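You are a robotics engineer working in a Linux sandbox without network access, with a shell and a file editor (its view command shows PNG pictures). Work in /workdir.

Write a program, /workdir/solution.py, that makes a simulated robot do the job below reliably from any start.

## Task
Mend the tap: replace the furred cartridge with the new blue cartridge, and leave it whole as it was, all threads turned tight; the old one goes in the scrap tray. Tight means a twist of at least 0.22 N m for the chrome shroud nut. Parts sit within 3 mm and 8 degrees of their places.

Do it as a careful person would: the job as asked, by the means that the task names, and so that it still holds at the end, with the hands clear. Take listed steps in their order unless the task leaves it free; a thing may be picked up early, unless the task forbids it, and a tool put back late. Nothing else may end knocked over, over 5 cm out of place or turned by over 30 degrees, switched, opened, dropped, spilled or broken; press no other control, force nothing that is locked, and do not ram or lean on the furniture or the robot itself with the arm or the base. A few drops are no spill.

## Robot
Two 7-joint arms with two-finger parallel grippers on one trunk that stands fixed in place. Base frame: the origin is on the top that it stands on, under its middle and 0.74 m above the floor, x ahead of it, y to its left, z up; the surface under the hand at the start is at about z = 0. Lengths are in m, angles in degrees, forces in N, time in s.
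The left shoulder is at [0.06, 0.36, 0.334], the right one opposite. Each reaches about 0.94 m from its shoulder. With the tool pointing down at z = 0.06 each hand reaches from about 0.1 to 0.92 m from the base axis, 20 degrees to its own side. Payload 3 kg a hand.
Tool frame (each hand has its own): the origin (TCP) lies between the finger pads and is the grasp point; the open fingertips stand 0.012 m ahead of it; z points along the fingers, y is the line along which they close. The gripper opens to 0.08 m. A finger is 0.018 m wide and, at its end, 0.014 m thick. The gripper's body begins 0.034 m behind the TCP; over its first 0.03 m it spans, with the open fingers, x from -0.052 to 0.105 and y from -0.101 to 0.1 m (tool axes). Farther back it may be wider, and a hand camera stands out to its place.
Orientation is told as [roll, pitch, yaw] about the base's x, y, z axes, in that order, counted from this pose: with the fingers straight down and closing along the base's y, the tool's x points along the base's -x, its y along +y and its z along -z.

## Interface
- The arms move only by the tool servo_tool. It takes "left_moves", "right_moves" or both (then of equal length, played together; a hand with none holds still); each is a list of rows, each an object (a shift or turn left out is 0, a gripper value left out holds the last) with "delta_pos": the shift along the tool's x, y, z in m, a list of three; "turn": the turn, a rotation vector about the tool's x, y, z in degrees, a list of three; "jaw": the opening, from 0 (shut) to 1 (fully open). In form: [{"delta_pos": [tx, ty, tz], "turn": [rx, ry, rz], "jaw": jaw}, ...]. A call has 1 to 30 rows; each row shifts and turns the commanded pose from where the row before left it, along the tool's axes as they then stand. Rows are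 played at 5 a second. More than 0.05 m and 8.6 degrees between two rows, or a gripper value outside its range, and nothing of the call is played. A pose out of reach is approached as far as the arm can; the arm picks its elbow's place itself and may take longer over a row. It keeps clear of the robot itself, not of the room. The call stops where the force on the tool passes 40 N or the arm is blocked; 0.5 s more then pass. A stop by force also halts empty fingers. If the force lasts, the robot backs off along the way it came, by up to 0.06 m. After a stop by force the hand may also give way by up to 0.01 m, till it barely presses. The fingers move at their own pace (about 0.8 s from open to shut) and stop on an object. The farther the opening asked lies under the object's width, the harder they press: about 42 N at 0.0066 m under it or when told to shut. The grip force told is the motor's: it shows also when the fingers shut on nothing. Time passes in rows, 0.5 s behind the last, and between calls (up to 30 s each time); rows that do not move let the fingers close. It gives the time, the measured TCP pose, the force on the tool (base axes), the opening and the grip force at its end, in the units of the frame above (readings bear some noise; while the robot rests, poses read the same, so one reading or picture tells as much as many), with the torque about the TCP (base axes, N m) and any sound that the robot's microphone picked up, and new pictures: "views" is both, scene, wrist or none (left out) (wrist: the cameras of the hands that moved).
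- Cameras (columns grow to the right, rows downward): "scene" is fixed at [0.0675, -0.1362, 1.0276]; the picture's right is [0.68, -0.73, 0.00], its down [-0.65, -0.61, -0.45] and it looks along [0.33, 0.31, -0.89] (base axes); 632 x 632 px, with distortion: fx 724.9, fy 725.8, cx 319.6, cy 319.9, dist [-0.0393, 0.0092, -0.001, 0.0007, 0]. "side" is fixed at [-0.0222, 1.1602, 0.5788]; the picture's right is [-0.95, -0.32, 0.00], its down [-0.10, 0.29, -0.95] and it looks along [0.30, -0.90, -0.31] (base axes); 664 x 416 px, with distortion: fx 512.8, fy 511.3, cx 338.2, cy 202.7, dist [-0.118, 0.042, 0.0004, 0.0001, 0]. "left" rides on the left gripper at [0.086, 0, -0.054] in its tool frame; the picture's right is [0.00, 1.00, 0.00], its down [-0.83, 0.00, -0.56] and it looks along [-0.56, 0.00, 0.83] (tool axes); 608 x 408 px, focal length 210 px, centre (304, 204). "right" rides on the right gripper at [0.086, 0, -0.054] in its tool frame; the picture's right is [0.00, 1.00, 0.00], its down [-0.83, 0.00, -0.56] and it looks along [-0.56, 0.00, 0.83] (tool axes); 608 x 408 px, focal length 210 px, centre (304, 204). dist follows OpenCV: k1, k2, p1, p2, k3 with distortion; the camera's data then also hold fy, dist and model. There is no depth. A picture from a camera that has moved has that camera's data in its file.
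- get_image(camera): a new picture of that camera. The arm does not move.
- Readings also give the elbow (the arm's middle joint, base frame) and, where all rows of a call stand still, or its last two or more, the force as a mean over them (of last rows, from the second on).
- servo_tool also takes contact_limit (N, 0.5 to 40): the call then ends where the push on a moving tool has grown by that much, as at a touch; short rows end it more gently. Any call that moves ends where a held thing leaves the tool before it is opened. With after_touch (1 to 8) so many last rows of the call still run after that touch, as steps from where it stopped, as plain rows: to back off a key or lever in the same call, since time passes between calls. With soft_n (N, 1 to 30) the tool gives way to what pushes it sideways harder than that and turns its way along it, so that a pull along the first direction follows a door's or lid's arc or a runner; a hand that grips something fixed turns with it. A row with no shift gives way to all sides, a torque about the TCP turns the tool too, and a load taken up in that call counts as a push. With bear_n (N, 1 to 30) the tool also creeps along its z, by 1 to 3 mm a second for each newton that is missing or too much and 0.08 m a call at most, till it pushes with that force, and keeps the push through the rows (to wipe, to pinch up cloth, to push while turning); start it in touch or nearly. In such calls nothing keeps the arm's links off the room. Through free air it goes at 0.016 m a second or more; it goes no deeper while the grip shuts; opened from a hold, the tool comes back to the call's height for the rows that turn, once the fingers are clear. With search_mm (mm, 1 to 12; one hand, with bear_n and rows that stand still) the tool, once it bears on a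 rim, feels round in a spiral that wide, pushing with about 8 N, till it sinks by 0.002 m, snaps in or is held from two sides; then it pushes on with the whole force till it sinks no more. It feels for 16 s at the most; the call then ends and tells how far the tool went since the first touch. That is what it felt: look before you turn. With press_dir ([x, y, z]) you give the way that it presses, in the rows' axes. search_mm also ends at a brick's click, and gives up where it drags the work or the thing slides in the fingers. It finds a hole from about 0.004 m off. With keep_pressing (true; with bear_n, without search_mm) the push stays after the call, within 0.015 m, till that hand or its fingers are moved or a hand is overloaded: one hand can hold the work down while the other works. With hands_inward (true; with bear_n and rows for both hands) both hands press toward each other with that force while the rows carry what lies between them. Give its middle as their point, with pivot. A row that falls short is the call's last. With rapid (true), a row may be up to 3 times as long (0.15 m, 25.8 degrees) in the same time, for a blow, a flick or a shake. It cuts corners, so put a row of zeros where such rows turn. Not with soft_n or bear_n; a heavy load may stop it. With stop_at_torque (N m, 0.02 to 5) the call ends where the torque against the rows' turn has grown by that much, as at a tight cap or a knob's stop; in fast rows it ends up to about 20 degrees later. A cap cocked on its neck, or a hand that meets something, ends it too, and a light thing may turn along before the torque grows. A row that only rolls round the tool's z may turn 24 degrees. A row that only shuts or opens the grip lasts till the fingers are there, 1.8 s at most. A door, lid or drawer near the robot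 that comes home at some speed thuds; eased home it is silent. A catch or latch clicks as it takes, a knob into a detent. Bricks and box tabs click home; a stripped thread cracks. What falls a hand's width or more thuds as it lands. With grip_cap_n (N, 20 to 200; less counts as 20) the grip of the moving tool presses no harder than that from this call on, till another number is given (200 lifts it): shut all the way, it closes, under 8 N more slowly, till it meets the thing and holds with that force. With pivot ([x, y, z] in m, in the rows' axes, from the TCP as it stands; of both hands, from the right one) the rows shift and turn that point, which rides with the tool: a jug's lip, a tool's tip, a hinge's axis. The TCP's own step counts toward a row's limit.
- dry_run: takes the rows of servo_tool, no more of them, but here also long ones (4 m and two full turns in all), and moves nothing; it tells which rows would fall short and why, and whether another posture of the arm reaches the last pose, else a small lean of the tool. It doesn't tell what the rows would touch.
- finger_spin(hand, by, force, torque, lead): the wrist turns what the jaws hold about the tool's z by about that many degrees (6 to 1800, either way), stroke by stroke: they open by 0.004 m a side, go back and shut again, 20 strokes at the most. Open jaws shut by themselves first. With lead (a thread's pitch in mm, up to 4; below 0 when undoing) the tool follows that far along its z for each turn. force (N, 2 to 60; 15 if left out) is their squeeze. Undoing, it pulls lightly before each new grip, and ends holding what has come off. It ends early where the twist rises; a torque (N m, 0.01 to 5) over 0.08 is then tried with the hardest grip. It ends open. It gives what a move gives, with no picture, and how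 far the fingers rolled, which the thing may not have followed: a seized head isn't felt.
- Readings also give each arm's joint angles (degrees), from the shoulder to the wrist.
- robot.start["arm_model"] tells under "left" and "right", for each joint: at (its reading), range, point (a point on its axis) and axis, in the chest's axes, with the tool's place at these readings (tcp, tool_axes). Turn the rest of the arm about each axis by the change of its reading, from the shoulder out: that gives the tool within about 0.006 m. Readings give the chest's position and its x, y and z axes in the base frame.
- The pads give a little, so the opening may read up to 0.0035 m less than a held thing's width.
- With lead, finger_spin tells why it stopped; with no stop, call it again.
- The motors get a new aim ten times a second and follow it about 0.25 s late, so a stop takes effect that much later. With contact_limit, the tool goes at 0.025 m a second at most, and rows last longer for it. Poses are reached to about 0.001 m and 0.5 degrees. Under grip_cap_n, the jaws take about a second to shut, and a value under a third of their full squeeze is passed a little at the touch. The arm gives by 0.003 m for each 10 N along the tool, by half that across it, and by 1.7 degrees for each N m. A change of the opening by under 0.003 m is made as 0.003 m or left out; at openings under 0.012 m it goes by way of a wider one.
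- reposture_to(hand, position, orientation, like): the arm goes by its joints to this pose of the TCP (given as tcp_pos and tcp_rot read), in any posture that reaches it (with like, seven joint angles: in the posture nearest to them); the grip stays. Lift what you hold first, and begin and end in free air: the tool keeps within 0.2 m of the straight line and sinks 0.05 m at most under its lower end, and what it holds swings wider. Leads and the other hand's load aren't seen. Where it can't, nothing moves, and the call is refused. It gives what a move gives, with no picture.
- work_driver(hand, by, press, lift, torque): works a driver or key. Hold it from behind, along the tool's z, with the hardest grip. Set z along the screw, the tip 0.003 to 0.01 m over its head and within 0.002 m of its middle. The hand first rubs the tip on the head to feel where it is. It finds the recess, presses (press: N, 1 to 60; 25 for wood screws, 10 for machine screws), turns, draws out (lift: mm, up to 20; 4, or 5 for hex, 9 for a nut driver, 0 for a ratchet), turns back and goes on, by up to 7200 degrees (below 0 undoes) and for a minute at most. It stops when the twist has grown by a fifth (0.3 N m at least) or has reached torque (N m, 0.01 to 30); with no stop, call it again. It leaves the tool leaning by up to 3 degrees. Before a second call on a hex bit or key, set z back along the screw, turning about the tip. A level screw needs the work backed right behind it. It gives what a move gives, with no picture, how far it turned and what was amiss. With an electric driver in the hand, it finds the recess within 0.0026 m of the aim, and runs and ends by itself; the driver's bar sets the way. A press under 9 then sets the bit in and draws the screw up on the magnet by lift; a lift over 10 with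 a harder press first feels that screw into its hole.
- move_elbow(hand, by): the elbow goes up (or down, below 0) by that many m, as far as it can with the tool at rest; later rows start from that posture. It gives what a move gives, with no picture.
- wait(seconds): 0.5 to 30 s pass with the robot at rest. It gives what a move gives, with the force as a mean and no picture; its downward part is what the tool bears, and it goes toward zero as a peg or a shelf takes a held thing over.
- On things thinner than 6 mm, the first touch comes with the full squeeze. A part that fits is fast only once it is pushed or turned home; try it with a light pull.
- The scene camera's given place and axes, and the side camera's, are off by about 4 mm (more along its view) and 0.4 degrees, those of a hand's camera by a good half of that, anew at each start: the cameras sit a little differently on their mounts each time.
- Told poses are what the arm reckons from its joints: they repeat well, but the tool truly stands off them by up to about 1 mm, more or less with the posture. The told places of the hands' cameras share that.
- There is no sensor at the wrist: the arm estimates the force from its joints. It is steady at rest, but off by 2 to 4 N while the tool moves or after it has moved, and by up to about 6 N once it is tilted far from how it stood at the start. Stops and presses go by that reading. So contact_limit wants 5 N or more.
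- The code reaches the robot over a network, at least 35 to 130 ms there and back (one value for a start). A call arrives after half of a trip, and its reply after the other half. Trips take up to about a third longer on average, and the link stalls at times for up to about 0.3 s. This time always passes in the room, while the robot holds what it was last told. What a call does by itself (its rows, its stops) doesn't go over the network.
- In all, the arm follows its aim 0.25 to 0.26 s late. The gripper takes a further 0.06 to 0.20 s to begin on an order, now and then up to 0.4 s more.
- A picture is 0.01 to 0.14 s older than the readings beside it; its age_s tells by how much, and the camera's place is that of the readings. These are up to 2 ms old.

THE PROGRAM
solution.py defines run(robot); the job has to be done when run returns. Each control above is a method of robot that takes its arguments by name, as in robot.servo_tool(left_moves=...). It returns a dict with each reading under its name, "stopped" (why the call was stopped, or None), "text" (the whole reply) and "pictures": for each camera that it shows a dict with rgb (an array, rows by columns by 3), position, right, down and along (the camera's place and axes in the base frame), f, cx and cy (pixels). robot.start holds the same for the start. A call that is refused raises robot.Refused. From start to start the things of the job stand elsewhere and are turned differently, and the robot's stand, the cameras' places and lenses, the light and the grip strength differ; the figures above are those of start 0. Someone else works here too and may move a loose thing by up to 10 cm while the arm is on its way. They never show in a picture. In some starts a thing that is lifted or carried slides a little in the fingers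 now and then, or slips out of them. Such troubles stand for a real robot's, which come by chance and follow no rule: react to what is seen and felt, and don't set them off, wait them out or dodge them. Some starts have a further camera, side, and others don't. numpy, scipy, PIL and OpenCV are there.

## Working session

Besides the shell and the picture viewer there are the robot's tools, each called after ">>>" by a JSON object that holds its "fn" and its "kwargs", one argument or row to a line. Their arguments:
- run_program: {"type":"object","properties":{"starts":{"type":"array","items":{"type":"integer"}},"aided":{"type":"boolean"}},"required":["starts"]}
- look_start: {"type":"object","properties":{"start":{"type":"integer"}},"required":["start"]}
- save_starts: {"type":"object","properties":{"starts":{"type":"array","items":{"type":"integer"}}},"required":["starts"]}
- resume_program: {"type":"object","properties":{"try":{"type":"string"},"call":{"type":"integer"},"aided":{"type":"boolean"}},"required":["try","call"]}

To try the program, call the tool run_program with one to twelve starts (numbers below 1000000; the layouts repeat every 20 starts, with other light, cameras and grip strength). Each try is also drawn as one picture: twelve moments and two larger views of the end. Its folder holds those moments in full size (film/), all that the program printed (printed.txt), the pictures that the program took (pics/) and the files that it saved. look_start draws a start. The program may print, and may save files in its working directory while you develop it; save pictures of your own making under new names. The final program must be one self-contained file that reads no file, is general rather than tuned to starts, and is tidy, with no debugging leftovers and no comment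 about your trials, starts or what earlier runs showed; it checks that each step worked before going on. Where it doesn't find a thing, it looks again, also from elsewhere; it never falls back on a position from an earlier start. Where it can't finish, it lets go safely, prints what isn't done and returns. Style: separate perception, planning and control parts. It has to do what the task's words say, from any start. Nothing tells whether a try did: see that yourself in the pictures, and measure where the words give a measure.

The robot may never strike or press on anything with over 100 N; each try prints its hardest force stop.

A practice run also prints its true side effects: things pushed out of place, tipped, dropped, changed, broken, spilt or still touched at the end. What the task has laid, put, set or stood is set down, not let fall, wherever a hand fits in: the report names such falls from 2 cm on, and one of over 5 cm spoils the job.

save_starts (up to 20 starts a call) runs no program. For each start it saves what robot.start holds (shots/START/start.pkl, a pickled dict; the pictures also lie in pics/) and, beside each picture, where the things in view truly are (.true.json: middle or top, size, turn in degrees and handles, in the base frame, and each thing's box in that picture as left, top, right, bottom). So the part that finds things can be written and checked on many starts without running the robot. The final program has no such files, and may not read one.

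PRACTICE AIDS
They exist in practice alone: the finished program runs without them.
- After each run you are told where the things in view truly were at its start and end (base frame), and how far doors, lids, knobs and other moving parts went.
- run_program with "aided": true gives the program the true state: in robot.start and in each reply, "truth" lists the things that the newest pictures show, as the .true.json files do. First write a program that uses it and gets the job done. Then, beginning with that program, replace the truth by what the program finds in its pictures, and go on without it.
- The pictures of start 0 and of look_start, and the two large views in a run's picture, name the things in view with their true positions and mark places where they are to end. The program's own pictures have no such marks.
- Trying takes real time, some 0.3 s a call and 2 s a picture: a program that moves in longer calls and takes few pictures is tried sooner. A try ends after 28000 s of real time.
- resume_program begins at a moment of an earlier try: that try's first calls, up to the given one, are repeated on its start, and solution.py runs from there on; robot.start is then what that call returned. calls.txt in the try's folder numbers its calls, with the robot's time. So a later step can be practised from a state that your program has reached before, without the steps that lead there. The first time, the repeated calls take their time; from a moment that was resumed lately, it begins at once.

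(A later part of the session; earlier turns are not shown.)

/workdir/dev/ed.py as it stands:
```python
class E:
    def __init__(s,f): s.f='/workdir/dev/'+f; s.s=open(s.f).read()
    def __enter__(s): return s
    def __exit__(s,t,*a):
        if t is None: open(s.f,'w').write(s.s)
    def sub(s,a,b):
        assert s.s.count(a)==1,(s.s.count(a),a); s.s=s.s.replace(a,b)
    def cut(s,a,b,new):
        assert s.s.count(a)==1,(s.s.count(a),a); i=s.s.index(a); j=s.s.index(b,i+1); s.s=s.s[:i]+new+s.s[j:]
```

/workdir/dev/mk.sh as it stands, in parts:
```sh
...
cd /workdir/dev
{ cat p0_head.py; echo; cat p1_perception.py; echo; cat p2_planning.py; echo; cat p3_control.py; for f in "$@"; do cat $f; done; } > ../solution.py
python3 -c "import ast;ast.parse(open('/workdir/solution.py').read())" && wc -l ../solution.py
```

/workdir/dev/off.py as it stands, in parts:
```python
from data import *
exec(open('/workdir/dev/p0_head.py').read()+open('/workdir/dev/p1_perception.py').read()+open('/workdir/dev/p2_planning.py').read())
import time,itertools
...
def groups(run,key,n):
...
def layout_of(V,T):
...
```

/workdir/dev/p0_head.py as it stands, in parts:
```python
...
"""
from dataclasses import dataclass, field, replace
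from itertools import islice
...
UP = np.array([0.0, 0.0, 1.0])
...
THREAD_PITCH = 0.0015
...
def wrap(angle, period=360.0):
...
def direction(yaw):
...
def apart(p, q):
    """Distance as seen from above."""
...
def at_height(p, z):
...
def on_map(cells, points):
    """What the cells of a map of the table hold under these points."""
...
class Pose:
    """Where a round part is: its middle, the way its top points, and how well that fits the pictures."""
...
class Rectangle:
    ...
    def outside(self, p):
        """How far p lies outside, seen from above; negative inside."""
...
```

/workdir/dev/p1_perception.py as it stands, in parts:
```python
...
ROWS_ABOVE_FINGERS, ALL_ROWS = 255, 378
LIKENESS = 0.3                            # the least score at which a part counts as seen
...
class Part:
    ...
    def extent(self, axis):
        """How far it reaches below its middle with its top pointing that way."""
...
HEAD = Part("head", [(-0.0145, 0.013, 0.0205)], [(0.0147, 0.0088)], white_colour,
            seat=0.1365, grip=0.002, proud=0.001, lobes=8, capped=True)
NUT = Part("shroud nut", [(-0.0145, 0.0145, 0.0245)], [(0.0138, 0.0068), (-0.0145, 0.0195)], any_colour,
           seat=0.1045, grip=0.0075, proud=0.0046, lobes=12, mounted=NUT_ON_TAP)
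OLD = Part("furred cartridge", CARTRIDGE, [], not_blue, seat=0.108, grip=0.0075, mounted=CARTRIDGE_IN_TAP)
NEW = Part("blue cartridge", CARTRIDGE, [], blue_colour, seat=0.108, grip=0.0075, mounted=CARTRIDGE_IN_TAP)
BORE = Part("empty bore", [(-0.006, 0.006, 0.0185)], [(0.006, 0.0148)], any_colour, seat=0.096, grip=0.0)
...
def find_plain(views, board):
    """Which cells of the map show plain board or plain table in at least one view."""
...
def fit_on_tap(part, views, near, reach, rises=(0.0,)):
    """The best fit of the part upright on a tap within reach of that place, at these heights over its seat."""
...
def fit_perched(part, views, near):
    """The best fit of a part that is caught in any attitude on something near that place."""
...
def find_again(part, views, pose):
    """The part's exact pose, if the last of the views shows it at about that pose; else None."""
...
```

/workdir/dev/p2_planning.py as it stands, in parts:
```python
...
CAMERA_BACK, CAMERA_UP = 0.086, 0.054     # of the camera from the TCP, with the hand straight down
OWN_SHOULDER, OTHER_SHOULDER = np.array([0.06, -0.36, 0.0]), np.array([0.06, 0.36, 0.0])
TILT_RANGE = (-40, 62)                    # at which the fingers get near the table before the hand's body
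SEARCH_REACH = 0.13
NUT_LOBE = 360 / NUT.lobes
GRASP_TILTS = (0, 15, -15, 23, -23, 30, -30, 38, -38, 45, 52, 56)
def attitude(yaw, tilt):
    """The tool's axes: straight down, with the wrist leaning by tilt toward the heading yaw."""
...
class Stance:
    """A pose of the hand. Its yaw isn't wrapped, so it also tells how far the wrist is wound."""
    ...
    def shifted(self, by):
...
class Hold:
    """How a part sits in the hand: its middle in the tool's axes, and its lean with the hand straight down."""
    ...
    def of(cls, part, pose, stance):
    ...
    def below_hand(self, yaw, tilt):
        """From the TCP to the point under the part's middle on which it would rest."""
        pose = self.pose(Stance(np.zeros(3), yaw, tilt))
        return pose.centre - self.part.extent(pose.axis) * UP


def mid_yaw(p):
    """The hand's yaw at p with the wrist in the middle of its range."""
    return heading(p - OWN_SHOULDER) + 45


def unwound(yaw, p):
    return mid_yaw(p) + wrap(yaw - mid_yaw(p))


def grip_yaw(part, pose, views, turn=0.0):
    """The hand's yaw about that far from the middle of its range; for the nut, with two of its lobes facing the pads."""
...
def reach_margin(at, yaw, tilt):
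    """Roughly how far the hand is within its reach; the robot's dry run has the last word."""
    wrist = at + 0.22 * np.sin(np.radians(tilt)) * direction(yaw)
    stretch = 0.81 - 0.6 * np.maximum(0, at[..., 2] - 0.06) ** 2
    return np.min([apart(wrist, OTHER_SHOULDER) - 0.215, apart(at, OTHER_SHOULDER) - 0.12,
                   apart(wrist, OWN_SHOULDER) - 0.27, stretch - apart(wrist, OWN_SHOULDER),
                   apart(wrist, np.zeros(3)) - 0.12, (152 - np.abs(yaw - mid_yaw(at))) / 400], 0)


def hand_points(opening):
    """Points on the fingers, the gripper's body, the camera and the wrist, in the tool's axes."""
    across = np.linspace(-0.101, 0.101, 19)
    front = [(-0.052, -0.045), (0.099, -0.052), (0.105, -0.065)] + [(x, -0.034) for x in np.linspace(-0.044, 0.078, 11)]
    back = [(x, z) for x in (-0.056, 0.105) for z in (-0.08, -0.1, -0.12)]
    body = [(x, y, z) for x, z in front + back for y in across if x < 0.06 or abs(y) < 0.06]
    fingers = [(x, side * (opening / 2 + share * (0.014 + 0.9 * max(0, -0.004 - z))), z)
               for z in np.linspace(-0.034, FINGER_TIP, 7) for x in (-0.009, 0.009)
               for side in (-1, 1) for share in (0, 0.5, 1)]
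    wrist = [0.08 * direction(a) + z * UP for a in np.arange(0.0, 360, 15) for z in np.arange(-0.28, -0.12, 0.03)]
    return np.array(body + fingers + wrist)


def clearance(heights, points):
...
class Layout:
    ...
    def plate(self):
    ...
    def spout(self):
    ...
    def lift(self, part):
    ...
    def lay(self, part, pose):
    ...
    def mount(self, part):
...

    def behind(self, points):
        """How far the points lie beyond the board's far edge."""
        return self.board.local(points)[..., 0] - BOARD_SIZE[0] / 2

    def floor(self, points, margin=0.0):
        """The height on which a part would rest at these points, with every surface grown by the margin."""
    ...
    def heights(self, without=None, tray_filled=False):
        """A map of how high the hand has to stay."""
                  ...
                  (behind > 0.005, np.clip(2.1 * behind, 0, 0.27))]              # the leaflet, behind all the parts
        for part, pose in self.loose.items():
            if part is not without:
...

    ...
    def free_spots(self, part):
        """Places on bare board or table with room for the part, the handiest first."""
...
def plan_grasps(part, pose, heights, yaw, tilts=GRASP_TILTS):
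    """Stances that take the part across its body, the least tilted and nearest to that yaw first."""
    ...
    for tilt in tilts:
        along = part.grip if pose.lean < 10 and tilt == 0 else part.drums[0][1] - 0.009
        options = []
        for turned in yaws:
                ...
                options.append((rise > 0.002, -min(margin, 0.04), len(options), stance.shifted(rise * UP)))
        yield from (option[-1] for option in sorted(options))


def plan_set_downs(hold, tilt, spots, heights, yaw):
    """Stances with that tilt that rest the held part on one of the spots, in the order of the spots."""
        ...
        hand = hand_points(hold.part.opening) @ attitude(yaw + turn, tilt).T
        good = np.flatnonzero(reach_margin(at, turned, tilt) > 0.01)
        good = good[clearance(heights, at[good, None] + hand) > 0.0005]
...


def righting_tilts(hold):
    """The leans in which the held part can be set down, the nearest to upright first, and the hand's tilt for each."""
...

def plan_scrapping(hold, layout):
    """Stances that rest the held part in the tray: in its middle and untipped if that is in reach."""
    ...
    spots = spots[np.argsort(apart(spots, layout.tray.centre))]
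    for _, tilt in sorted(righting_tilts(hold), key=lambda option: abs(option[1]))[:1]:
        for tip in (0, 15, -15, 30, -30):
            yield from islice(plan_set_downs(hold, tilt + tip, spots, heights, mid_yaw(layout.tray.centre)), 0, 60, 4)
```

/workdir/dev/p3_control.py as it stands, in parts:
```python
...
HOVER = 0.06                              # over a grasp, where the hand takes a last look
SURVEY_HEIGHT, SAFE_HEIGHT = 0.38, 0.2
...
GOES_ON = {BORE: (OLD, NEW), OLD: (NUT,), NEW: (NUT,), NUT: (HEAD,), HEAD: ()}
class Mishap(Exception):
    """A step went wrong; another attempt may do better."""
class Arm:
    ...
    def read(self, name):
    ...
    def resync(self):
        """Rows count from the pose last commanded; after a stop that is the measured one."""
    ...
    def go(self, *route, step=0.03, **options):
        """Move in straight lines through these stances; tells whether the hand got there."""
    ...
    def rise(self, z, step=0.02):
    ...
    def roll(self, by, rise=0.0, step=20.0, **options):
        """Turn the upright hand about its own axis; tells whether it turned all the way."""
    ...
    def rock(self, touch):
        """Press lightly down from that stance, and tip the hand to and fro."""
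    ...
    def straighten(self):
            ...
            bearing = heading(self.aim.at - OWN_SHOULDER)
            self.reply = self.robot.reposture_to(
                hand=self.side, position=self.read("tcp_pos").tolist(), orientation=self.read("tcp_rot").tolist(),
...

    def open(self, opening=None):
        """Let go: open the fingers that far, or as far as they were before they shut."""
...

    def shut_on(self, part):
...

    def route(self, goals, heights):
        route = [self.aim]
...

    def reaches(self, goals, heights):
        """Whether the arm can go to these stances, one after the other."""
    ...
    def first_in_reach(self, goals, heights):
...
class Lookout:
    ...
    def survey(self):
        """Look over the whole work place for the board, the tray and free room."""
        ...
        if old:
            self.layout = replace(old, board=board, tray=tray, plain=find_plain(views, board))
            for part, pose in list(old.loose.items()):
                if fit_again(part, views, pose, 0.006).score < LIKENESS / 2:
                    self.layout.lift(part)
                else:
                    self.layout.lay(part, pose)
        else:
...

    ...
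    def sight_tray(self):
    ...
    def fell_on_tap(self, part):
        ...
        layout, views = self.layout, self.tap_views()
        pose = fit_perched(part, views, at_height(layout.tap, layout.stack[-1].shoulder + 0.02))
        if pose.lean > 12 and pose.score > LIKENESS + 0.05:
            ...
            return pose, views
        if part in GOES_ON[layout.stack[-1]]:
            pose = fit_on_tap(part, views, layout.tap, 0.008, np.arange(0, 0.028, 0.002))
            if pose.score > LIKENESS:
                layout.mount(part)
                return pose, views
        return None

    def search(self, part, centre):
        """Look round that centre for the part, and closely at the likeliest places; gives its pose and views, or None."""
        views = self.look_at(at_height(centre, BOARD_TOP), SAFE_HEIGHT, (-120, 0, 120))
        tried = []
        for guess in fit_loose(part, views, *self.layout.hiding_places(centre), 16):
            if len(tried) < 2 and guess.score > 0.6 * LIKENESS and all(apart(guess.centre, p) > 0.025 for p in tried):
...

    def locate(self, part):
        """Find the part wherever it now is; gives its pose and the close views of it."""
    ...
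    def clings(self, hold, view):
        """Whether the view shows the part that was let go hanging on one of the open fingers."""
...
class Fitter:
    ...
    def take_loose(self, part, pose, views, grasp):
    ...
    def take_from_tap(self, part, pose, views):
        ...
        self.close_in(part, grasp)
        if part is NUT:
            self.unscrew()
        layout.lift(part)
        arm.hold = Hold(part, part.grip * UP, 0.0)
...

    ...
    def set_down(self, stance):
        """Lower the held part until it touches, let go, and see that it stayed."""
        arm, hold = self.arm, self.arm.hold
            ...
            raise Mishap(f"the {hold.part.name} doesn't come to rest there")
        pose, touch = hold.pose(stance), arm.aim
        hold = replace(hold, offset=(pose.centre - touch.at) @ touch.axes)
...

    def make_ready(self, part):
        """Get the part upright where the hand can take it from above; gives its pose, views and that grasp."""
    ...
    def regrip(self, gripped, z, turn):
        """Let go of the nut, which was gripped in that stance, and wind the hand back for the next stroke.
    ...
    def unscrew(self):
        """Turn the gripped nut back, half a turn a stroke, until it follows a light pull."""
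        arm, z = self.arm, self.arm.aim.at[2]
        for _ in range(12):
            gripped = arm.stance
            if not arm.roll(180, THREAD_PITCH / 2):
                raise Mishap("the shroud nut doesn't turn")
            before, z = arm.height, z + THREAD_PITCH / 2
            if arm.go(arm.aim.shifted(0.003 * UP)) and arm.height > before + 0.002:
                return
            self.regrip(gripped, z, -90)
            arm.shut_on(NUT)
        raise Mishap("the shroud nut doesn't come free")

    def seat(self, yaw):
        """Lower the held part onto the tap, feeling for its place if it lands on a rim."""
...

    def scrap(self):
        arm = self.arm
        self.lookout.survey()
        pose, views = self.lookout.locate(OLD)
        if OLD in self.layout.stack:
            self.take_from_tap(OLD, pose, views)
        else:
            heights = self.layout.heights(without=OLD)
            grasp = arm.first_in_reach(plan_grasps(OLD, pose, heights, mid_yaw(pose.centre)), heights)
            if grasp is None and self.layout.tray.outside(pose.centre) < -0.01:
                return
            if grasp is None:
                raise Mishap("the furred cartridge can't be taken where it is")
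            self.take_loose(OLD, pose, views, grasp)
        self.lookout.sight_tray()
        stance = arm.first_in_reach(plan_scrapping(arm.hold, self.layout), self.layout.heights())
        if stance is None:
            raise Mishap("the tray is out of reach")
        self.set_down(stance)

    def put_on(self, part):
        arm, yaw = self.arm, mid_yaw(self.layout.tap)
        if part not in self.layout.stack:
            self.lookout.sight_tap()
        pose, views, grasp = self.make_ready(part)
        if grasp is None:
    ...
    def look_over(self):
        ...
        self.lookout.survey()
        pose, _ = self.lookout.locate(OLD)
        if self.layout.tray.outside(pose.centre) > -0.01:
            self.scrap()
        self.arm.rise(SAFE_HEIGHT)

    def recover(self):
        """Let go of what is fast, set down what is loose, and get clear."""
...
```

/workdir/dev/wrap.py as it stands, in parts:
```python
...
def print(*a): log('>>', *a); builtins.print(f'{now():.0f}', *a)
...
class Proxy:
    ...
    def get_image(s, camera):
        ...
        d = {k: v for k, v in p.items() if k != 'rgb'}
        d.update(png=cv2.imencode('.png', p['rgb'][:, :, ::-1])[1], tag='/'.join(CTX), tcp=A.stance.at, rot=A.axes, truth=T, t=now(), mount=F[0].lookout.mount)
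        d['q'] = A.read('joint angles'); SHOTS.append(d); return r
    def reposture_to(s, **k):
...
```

```bash
cd /workdir/dev; cat > /tmp/e.py <<'X'
from ed import E
with E('p2_planning.py') as e:
    e.sub("np.array([0.06, -0.36, 0.0]), np.array([0.06, 0.36, 0.0])","np.array([0.06, -0.36, 0.334]), np.array([0.06, 0.36, 0.334])")
    e.sub('''TILT_RANGE = (-40, 62)                    # at which the fingers get near the table before the hand's body
''','''TILT_RANGE = (-40, 62)                    # at which the fingers get near the table before the hand's body
EASY_TILTS = (-25, 35)
''')
    e.cut('''    wrist = at + 0.22''','''def hand_points''','''    back = np.sin(np.radians(tilt)) * direction(yaw) + np.cos(np.radians(tilt)) * UP
    wrist = at + 0.21 * back
    arm = wrist - OWN_SHOULDER
    along, across = (arm * back).sum(-1), np.linalg.norm(np.cross(arm, back), axis=-1)
    stretch, bend = np.hypot(across - 0.088, along), np.degrees(np.arctan2(across, -along))
    return np.min([0.715 - stretch, stretch - 0.21, (bend - 25) / 400, (154 - np.abs(yaw - mid_yaw(at))) / 400,
                   apart(wrist, OTHER_SHOULDER) - 0.2, apart(at, OTHER_SHOULDER) - 0.12,
                   apart(wrist, np.zeros(3)) - 0.12, apart(at, np.zeros(3)) - 0.1], 0)


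def varied(stances):
    """Those of the stances that differ clearly from all that came before."""
    given = []
    for stance in stances:
        if all(apart(stance.at, other.at) > 0.035 or abs(stance.yaw - other.yaw) > 25 or stance.tilt != other.tilt
               for other in given):
            given.append(stance)
            yield stance


''')
    e.sub('''        return pose.centre - self.part.extent(pose.axis) * UP
''','''        return pose.centre - self.part.extent(pose.axis) * UP

    def settled(self, stance):
        """The pose into which the part rocks when it is let go in that stance."""
        pose, lean = self.pose(stance), stance.tilt + self.lean
        rest = 90 * round(lean / 90)
        axis = -attitude(stance.yaw, rest)[:, 2]
        before, after = self.part.extent(pose.axis), self.part.extent(axis)
        rolled = np.radians(rest - lean) * (before + after) / 2
        return Pose(pose.centre + rolled * direction(stance.yaw) + (after - before) * UP, axis)
''')
    e.sub('''        along = part.grip if pose.lean < 10 and tilt == 0 else part.drums[0][1] - 0.009
''','''        along = (part.grip if pose.lean < 10 and tilt == 0 else
                 part.drums[0][0] + 0.007 if pose.lean > 135 else part.drums[0][1] - 0.009)
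''')
    e.sub('''        yield from (option[-1] for option in sorted(options))
''','''        yield from varied(option[-1] for option in sorted(options))
''')
    e.cut('''        good = np.flatnonzero(reach_margin''','''def plan_scrapping''','''        margin = reach_margin(at, turned, tilt)
        good = np.flatnonzero(margin > 0.005)
        good = good[clearance(heights, at[good, None] + hand) > 0.0005]
        options += [(i + abs(turn) / 5 + 2000 * max(0, 0.04 - margin[i]), Stance(at[i], turned[i], tilt)) for i in good]
    return varied(stance for _, stance in sorted(options, key=lambda option: option[0]))


def resting_tilts(hold):
    """The leans in which the held part can come to rest, the nearest to upright first, and the hand's tilt for each.

    Let go at under half the angle that tips it over, a part rocks the rest of the way, which spares a hard tilt.
    """
    tipping = np.degrees(np.arctan2(hold.part.radius, hold.part.half))
    options = []
    for lean in (0, 90, -90, 180):
        exact, slack = wrap(lean - hold.lean), (90 - tipping if abs(lean) == 90 else tipping) / 2
        options.append((abs(lean), float(np.clip(np.clip(exact, *EASY_TILTS), exact - slack, exact + slack))))
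    return [(lean, tilt) for lean, tilt in options if TILT_RANGE[0] <= tilt <= TILT_RANGE[1]]


def next_grasp(part, pose, heights, yaw):
    """A grasp from above if the part stands upright, else one that can bring it nearer to upright; or None."""
    if pose.lean < 10:
        return next(plan_grasps(part, pose, heights, yaw, tilts=[0]), None)
    return next((grasp for grasp in plan_grasps(part, pose, heights, yaw)
                 if reach_margin(grasp.at, grasp.yaw, grasp.tilt) > 0.03
                 for lean, tilt in resting_tilts(Hold.of(part, pose, grasp))
                 if lean < pose.lean - 45 and -35 < tilt < 50), None)


def plan_parking(hold, layout, yaw, tilts=None):
    """Stances that rest the held part on a free spot, each with the grasp by which the job can go on from there."""
    heights = layout.heights(without=hold.part, tray_filled=OLD in layout.stack)
    spots = layout.free_spots(hold.part)
    for tilt in tilts or [tilt for _, tilt in resting_tilts(hold)]:
        for stance in islice(plan_set_downs(hold, tilt, spots, heights, yaw), 150):
            grasp = next_grasp(hold.part, hold.settled(stance), heights, stance.yaw)
            if grasp:
                yield stance, grasp


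def plan_moves(part, pose, layout, yaw):
    """Grasps, each with its set-downs, that bring an awkward part nearer to upright, else to a better place."""
    grasps = list(plan_grasps(part, pose, layout.heights(without=part), yaw))
    for wanted in (0, 90, 180):
        options = [(grasp, tilt) for grasp in grasps for lean, tilt in resting_tilts(Hold.of(part, pose, grasp))
                   if lean == wanted < pose.lean + 45]
        options.sort(key=lambda option: max(max(tilt, -1.5 * tilt) for tilt in (option[0].tilt, option[1])))
        for grasp, tilt in options[:8] + options[8::5]:
            yield grasp, plan_parking(Hold.of(part, pose, grasp), layout, grasp.yaw, [tilt])


''')
    e.sub("sorted(righting_tilts(hold),","sorted(resting_tilts(hold),")
    e.sub("yield from islice(plan_set_downs(hold, tilt + tip, spots, heights, mid_yaw(layout.tray.centre)), 0, 60, 4)","yield from islice(plan_set_downs(hold, tilt + tip, spots, heights, mid_yaw(layout.tray.centre)), 8)")
with E('p3_control.py') as e:
    e.cut('''            self.reply = self.robot.reposture_to(''','''    def open(''','''            with suppress(self.robot.Refused):
                self.reply = self.robot.reposture_to(
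                    hand=self.side, position=self.read("tcp_pos").tolist(), orientation=self.read("tcp_rot").tolist(),
                    like=[float(angle) for angle in (bearing, 0, 0, 120, 0, 55, bearing - self.aim.yaw)])
                self.resync()

''')
    e.cut('''        pose = fit_perched(part, views''','''    def search(''','''        if part in GOES_ON[layout.stack[-1]]:
            pose = fit_on_tap(part, views, layout.tap, 0.008, np.arange(0, 0.028, 0.002))
            if pose.score > LIKENESS:
                layout.mount(part)
                return pose, views
        pose = fit_perched(part, views, at_height(layout.tap, layout.stack[-1].shoulder + 0.02))
        if pose.score < LIKENESS + 0.05:
            return None
        layout.lay(part, pose)
        return pose, views

''')
    e.sub('''"""Lower the held part until it touches, let go, and see that it stayed."""''','''"""Lower the held part until it touches and let go; tells whether it is then seen to rest there."""''')
    e.cut('''        pose, touch = hold.pose(stance), arm.aim''','''    def make_ready''','''        pose, touch = hold.settled(stance), arm.aim
        hold = replace(hold, offset=(hold.pose(stance).centre - touch.at) @ touch.axes)
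        arm.open()
        self.layout.lay(hold.part, pose)
        for _ in range(4):
            arm.rise(stance.at[2] + HOVER)
            view = self.lookout.view(ALL_ROWS)
            rests = find_again(hold.part, [view], pose) is not None
            if rests or not self.lookout.clings(hold, view):
                return rests
            arm.rock(touch)
        raise Mishap(f"the {hold.part.name} clings to a finger")

    def park(self):
        arm, part = self.arm, self.arm.hold.part
        stances = (stance for stance, _ in plan_parking(arm.hold, self.layout, arm.aim.yaw))
        stance = arm.first_in_reach(stances, self.layout.heights())
        if stance is None:
            raise Mishap(f"there is no room for the {part.name}")
        if not self.set_down(stance):
            raise Mishap(f"the {part.name} didn't stay where it was set down")

    def rearrange(self, part, pose, views):
        """Move a part that isn't upright or stands out of easy reach."""
        heights = self.layout.heights()
        for grasp, parkings in plan_moves(part, pose, self.layout, grip_yaw(part, pose, views)):
            if self.arm.reaches([grasp], heights):
                for stance, following in islice(parkings, 8):
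                    if self.arm.reaches([grasp, stance, following], heights):
                        self.take_loose(part, pose, views, grasp)
                        self.set_down(stance)
                        return
        raise Mishap(f"the {part.name} can't be taken where it is")

''')
    e.cut('''        """Turn the gripped nut back''','''    def seat(''','''        """Turn the gripped nut back, half a turn a stroke, until it follows a light pull."""
        arm, gripped, z = self.arm, self.arm.stance, self.arm.aim.at[2]
        for _ in range(12):
            if not arm.roll(180, THREAD_PITCH / 2):
                raise Mishap("the shroud nut doesn't turn")
            if arm.pulls_free():
                return
            z += THREAD_PITCH / 2
            self.regrip(gripped, z, -90)
            arm.shut_on(NUT)
            gripped = arm.stance
        raise Mishap("the shroud nut doesn't come free")

''')
    e.sub('''        if part is NUT:
            self.unscrew()
''','''        if part is NUT and not (pose.centre[2] > NUT.seat + 0.003 and arm.pulls_free()):
            self.unscrew()
''')
    e.sub('''    def route(self''','''    def pulls_free(self):
        """Whether what the fingers grip follows a light pull upward."""
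        before = self.height
        return self.go(self.aim.shifted(0.003 * UP)) and self.height > before + 0.002

    def route(self''')
    e.cut('''    def scrap(self):''','''    def put_on''','''    def scrap(self):
        arm, layout = self.arm, self.layout
        self.lookout.survey()
        self.lookout.sight_tray()
        pose, views = self.lookout.locate(OLD)
        if OLD in layout.stack:
            self.take_from_tap(OLD, pose, views)
        else:
            heights = layout.heights(without=OLD)
            grasp = arm.first_in_reach(plan_grasps(OLD, pose, heights, mid_yaw(pose.centre)), heights)
            if grasp is None and layout.in_tray(OLD):
                return
            if grasp is None:
                raise Mishap("the furred cartridge can't be taken where it is")
            self.take_loose(OLD, pose, views, grasp)
        stance = arm.first_in_reach(plan_scrapping(arm.hold, layout), layout.heights())
        if stance is None:
            raise Mishap("the tray is out of reach")
        if not self.set_down(stance):
            self.lookout.locate(OLD)
        self.lookout.sight_tray()
        if not layout.in_tray(OLD):
            raise Mishap("the furred cartridge isn't in the tray")

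''')
    e.cut('''        pose, _ = self.lookout.locate(OLD)''','''        self.arm.rise(SAFE_HEIGHT)

    def recover''','''        self.lookout.locate(OLD)
        if not self.layout.in_tray(OLD):
            self.scrap()
''')
    e.cut('''            self.layout = replace(old''','''            for part, pose''','''            old.board, old.tray, old.plain = board, tray, find_plain(views, board)
''')
    e.sub('''                    self.layout.lift(part)
                else:
                    self.layout.lay(part, pose)''','''                    old.lift(part)
                else:
                    old.lay(part, pose)''')
with E('p2_planning.py') as e:
    e.sub('''    def behind(self''','''    def in_tray(self, part):
        pose = self.loose.get(part)
        return pose is not None and self.tray.outside(pose.centre) < -0.015

    def behind(self''')
with E('p0_head.py') as e:
    e.sub("from dataclasses","from contextlib import suppress\nfrom dataclasses")
with E('wrap.py') as e:
    e.sub("png=cv2.imencode('.png', p['rgb'][:, :, ::-1])[1]","png=cv2.imencode('.webp', p['rgb'][:, :, ::-1], [cv2.IMWRITE_WEBP_QUALITY, 97])[1]")
X
PYTHONPATH=. python3 /tmp/e.py; grep -n "righting_tilts\|leads_on" p*.py; cat > u6.py <<'E'
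from off import *
# planning coverage: random poses round the board with head and nut parked
import sys
G=groups('035_start16','survey',3); V,T,t,tag=G[0]
L=layout_of(V,T); L.stack=[BORE,NEW]; L.lay(HEAD,Pose(np.array([0.26,-0.006,0.0145])))
rng=np.random.default_rng(1)
for part,leans in ((NEW,[90]),(NUT,[0,90,180])):
  for lean in leans:
    res=[];t0=time.time()
    for k in range(24):
        while True:
            p=L.tap+np.array([rng.uniform(-0.28,0.11),rng.uniform(-0.2,0.3),0])
            if L.plate.outside(p)>0.03 and L.tray.outside(p)>0.03 and L.spout.outside(p)>0.01 and on_map(L.plain,p) and apart(p,L.loose[HEAD].centre)>0.055: break
        ax=Rotation.from_euler('yz',[lean,rng.uniform(0,360)],degrees=True).apply(UP)
        pose=Pose(at_height(p,L.floor(p)+part.extent(ax)),ax); s=''
        for step in range(6):
            L.lay(part,pose)
            if pose.lean<10 and next_grasp(part,pose,L.heights(without=part),mid_yaw(pose.centre)): break
            m=next(((g,x[0]) for g,P in plan_moves(part,pose,L,mid_yaw(pose.centre)) for x in islice(P,1)),None)
            if m is None: s+=f'FAIL{((pose.centre-L.tap)[:2]*1000).round()}'; break
            pose=Hold.of(part,pose,m[0]).settled(m[1]); s+=f'({m[0].tilt:.0f},{m[1].tilt:.0f})'
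        L.lift(part); res.append(s or '-')
    print(part.name,lean,round(time.time()-t0),' '.join(res))
E
python3 u6.py
```

```text
blue cartridge 90 4 (0,0)(45,-33) FAIL[ 90. -44.] FAIL[ -66. -186.] FAIL[-178.  175.] FAIL[-91. 290.] FAIL[98. 58.] FAIL[-41. 259.] (-23,55) FAIL[-222.  210.] FAIL[-248.  228.] (-30,48) FAIL[-170.  -92.] FAIL[ 34. 282.] FAIL[-115.   95.] FAIL[  42. -118.] (-23,55) FAIL[-125. -197.] (0,0)(-30,48) FAIL[108. -78.] FAIL[-251.  -71.] FAIL[  -8. -136.] FAIL[-116.  132.] (38,-40) (-30,48)
shroud nut 0 4 FAIL[ 99. 187.] (-15,-15) - - FAIL[-165.  184.] FAIL[-222.  282.] FAIL[-165.  223.] FAIL[   6. -106.] (23,23) FAIL[100. 113.] - FAIL[105. 179.] (30,30) FAIL[-88. 286.] (23,23) (15,15) (15,15) - FAIL[-251.  281.] (23,23) FAIL[-218.  276.] - - FAIL[ 93. 277.]
shroud nut 90 5 FAIL[  86. -189.] (0,0)(-23,37) (-15,45) FAIL[ -13. -122.] FAIL[-272. -159.] FAIL[-118.   32.] (0,60) (-23,37) FAIL[-228.   -7.] FAIL[-248.  263.] (0,60) FAIL[-244.  116.] FAIL[-267.  204.] FAIL[ 77. 135.] (38,-25) FAIL[ 96. 123.] (-23,37) (0,60) FAIL[-114.   88.] (-23,37)(15,15) FAIL[-130.   80.] (-15,-15)(-23,37) FAIL[-255. -174.] FAIL[-226.  292.]
shroud nut 180 18 (23,23)(-30,45)(-15,45)(15,15) (-30,45)(-23,37) (-30,45)(-15,45) FAIL[-231.  203.] (-30,45)(-23,37) (-30,45)(-23,37) (30,30)(45,-30)(30,-30) FAIL[-266.  217.] (-23,52)(-23,37) (-23,52)(-23,37) FAIL[-232.  283.] (-23,52)(-23,37) (-30,45)(-15,45)(15,15)(15,15)(15,15)(15,15) (-30,45)(-23,37) (45,-30)(38,-25) (-30,45)(-15,45)(15,15)(15,15)(15,15)(15,15) (-30,45)(-23,37) (-23,52)(-23,37) (-15,60)(-15,45) (45,-30)(30,-30) (23,23)(-30,45)(-15,45)(15,15)(15,15)(15,15) (-30,45)(-23,37) FAIL[  59. -175.] (-23,52)(-23,37)
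```

```bash
cd /workdir/dev; ls; wc -l p*.py; cat mk.sh; cat p0_head.py
```

```text
b1.py
b2.py
base1.py
data.py
drop.py
dry.pkl
e1.py
e10.py
e11.py
e12.py
e13.py
e14.py
e15.py
e2.py
e3.py
e4.py
e5.py
e6.py
e7.py
e8.py
e9.py
ed.py
fit0.py
lg.sh
lib0.py
mk.sh
mont.py
mounts.pkl
off.py
p0_head.py
p1_perception.py
p2_planning.py
p3_control.py
per.py
stop1.py
sumlog.py
t1.py
t2.py
t3.py
t4.py
t5.py
t6.py
t7.py
t8.py
u1.py
u2.py
u3.py
u4.py
u5.py
u6.py
view.py
wrap.py
x1.py
x2.py
x3.py
x4.py
x5.py
  103 p0_head.py
  341 p1_perception.py
  351 p2_planning.py
  647 p3_control.py
    1 per.py
 1443 total
#!/bin/bash
# mk.sh [extra files]: builds ../solution.py
cd /workdir/dev
{ cat p0_head.py; echo; cat p1_perception.py; echo; cat p2_planning.py; echo; cat p3_control.py; for f in "$@"; do cat $f; done; } > ../solution.py
python3 -c "import ast;ast.parse(open('/workdir/solution.py').read())" && wc -l ../solution.py
"""Mend the tap: head off, shroud nut off, furred cartridge into the scrap tray,
blue cartridge in, nut tight, head pressed home.

The right hand does the work and finds everything with its own camera.
Lengths are in metres, angles in degrees, places in the base frame.
"""
from contextlib import suppress
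from dataclasses import dataclass, field, replace
from itertools import islice

import cv2
import numpy as np
from scipy.optimize import least_squares
from scipy.spatial.transform import Rotation

# ======================================================================
# Geometry and the sizes of things
# ======================================================================

UP = np.array([0.0, 0.0, 1.0])
EAST, NORTH = np.eye(3)[:2]

BOARD_SIZE, BOARD_TOP = (0.26, 0.38), 0.012
PLATE_SIZE, PLATE_TOP = (0.11, 0.15), 0.032        # the tap's foot
SPOUT_SIZE, SPOUT_TOP = (0.12, 0.03), 0.085
TRAY_SIZE, TRAY_FLOOR, TRAY_RIM = (0.12, 0.10), 0.016, 0.034
TAP_RADIUS, TAP_TOP = 0.026, 0.151
THREAD_PITCH = 0.0015


def unit(v):
    return v / np.maximum(np.linalg.norm(v, axis=-1, keepdims=True), 1e-9)


def wrap(angle, period=360.0):
    return (angle + period / 2) % period - period / 2


def heading(v):
    return np.degrees(np.arctan2(v[..., 1], v[..., 0]))


def direction(yaw):
    a = np.radians(yaw)
    return np.stack([np.cos(a), np.sin(a), np.zeros_like(a)], -1)


def apart(p, q):
    """Distance as seen from above."""
    return np.hypot(p[..., 0] - q[..., 0], p[..., 1] - q[..., 1])


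def at_height(p, z):
    p = np.array(p, float)
    p[..., 2] = z
    return p


def grid(*axes):
    return np.stack(np.meshgrid(*axes, indexing="ij"), -1).reshape(-1, len(axes))


def square_of_points(centre, reach, step):
    side = np.arange(-reach, reach + 1e-9, step)
    return centre + grid(side, side, [0.0])


CELL = 0.003
MAP = grid(-0.1 + CELL * np.arange(300), -0.5 + CELL * np.arange(400), [0.0]).reshape(300, 400, 3)


def on_map(cells, points):
    """What the cells of a map of the table hold under these points."""
    index = np.rint((points[..., :2] - MAP[0, 0, :2]) / CELL).astype(int)
    return cells[index[..., 0].clip(0, len(MAP) - 1), index[..., 1].clip(0, MAP.shape[1] - 1)]


@dataclass(frozen=True)
class Pose:
    """Where a round part is: its middle, the way its top points, and how well that fits the pictures."""
    centre: np.ndarray
    axis: np.ndarray = field(default_factory=UP.copy)
    score: float = 0.0

    @property
    def lean(self):
        return float(np.degrees(np.arccos(np.clip(self.axis[2], -1, 1))))


@dataclass(frozen=True)
class Rectangle:
    centre: np.ndarray
    yaw: float
    size: tuple

    def local(self, p):
        return (p - self.centre) @ direction(self.yaw + np.array([0.0, 90.0])).T

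    def outside(self, p):
        """How far p lies outside, seen from above; negative inside."""
        return (np.abs(self.local(p)) - np.array(self.size) / 2).max(-1)
```

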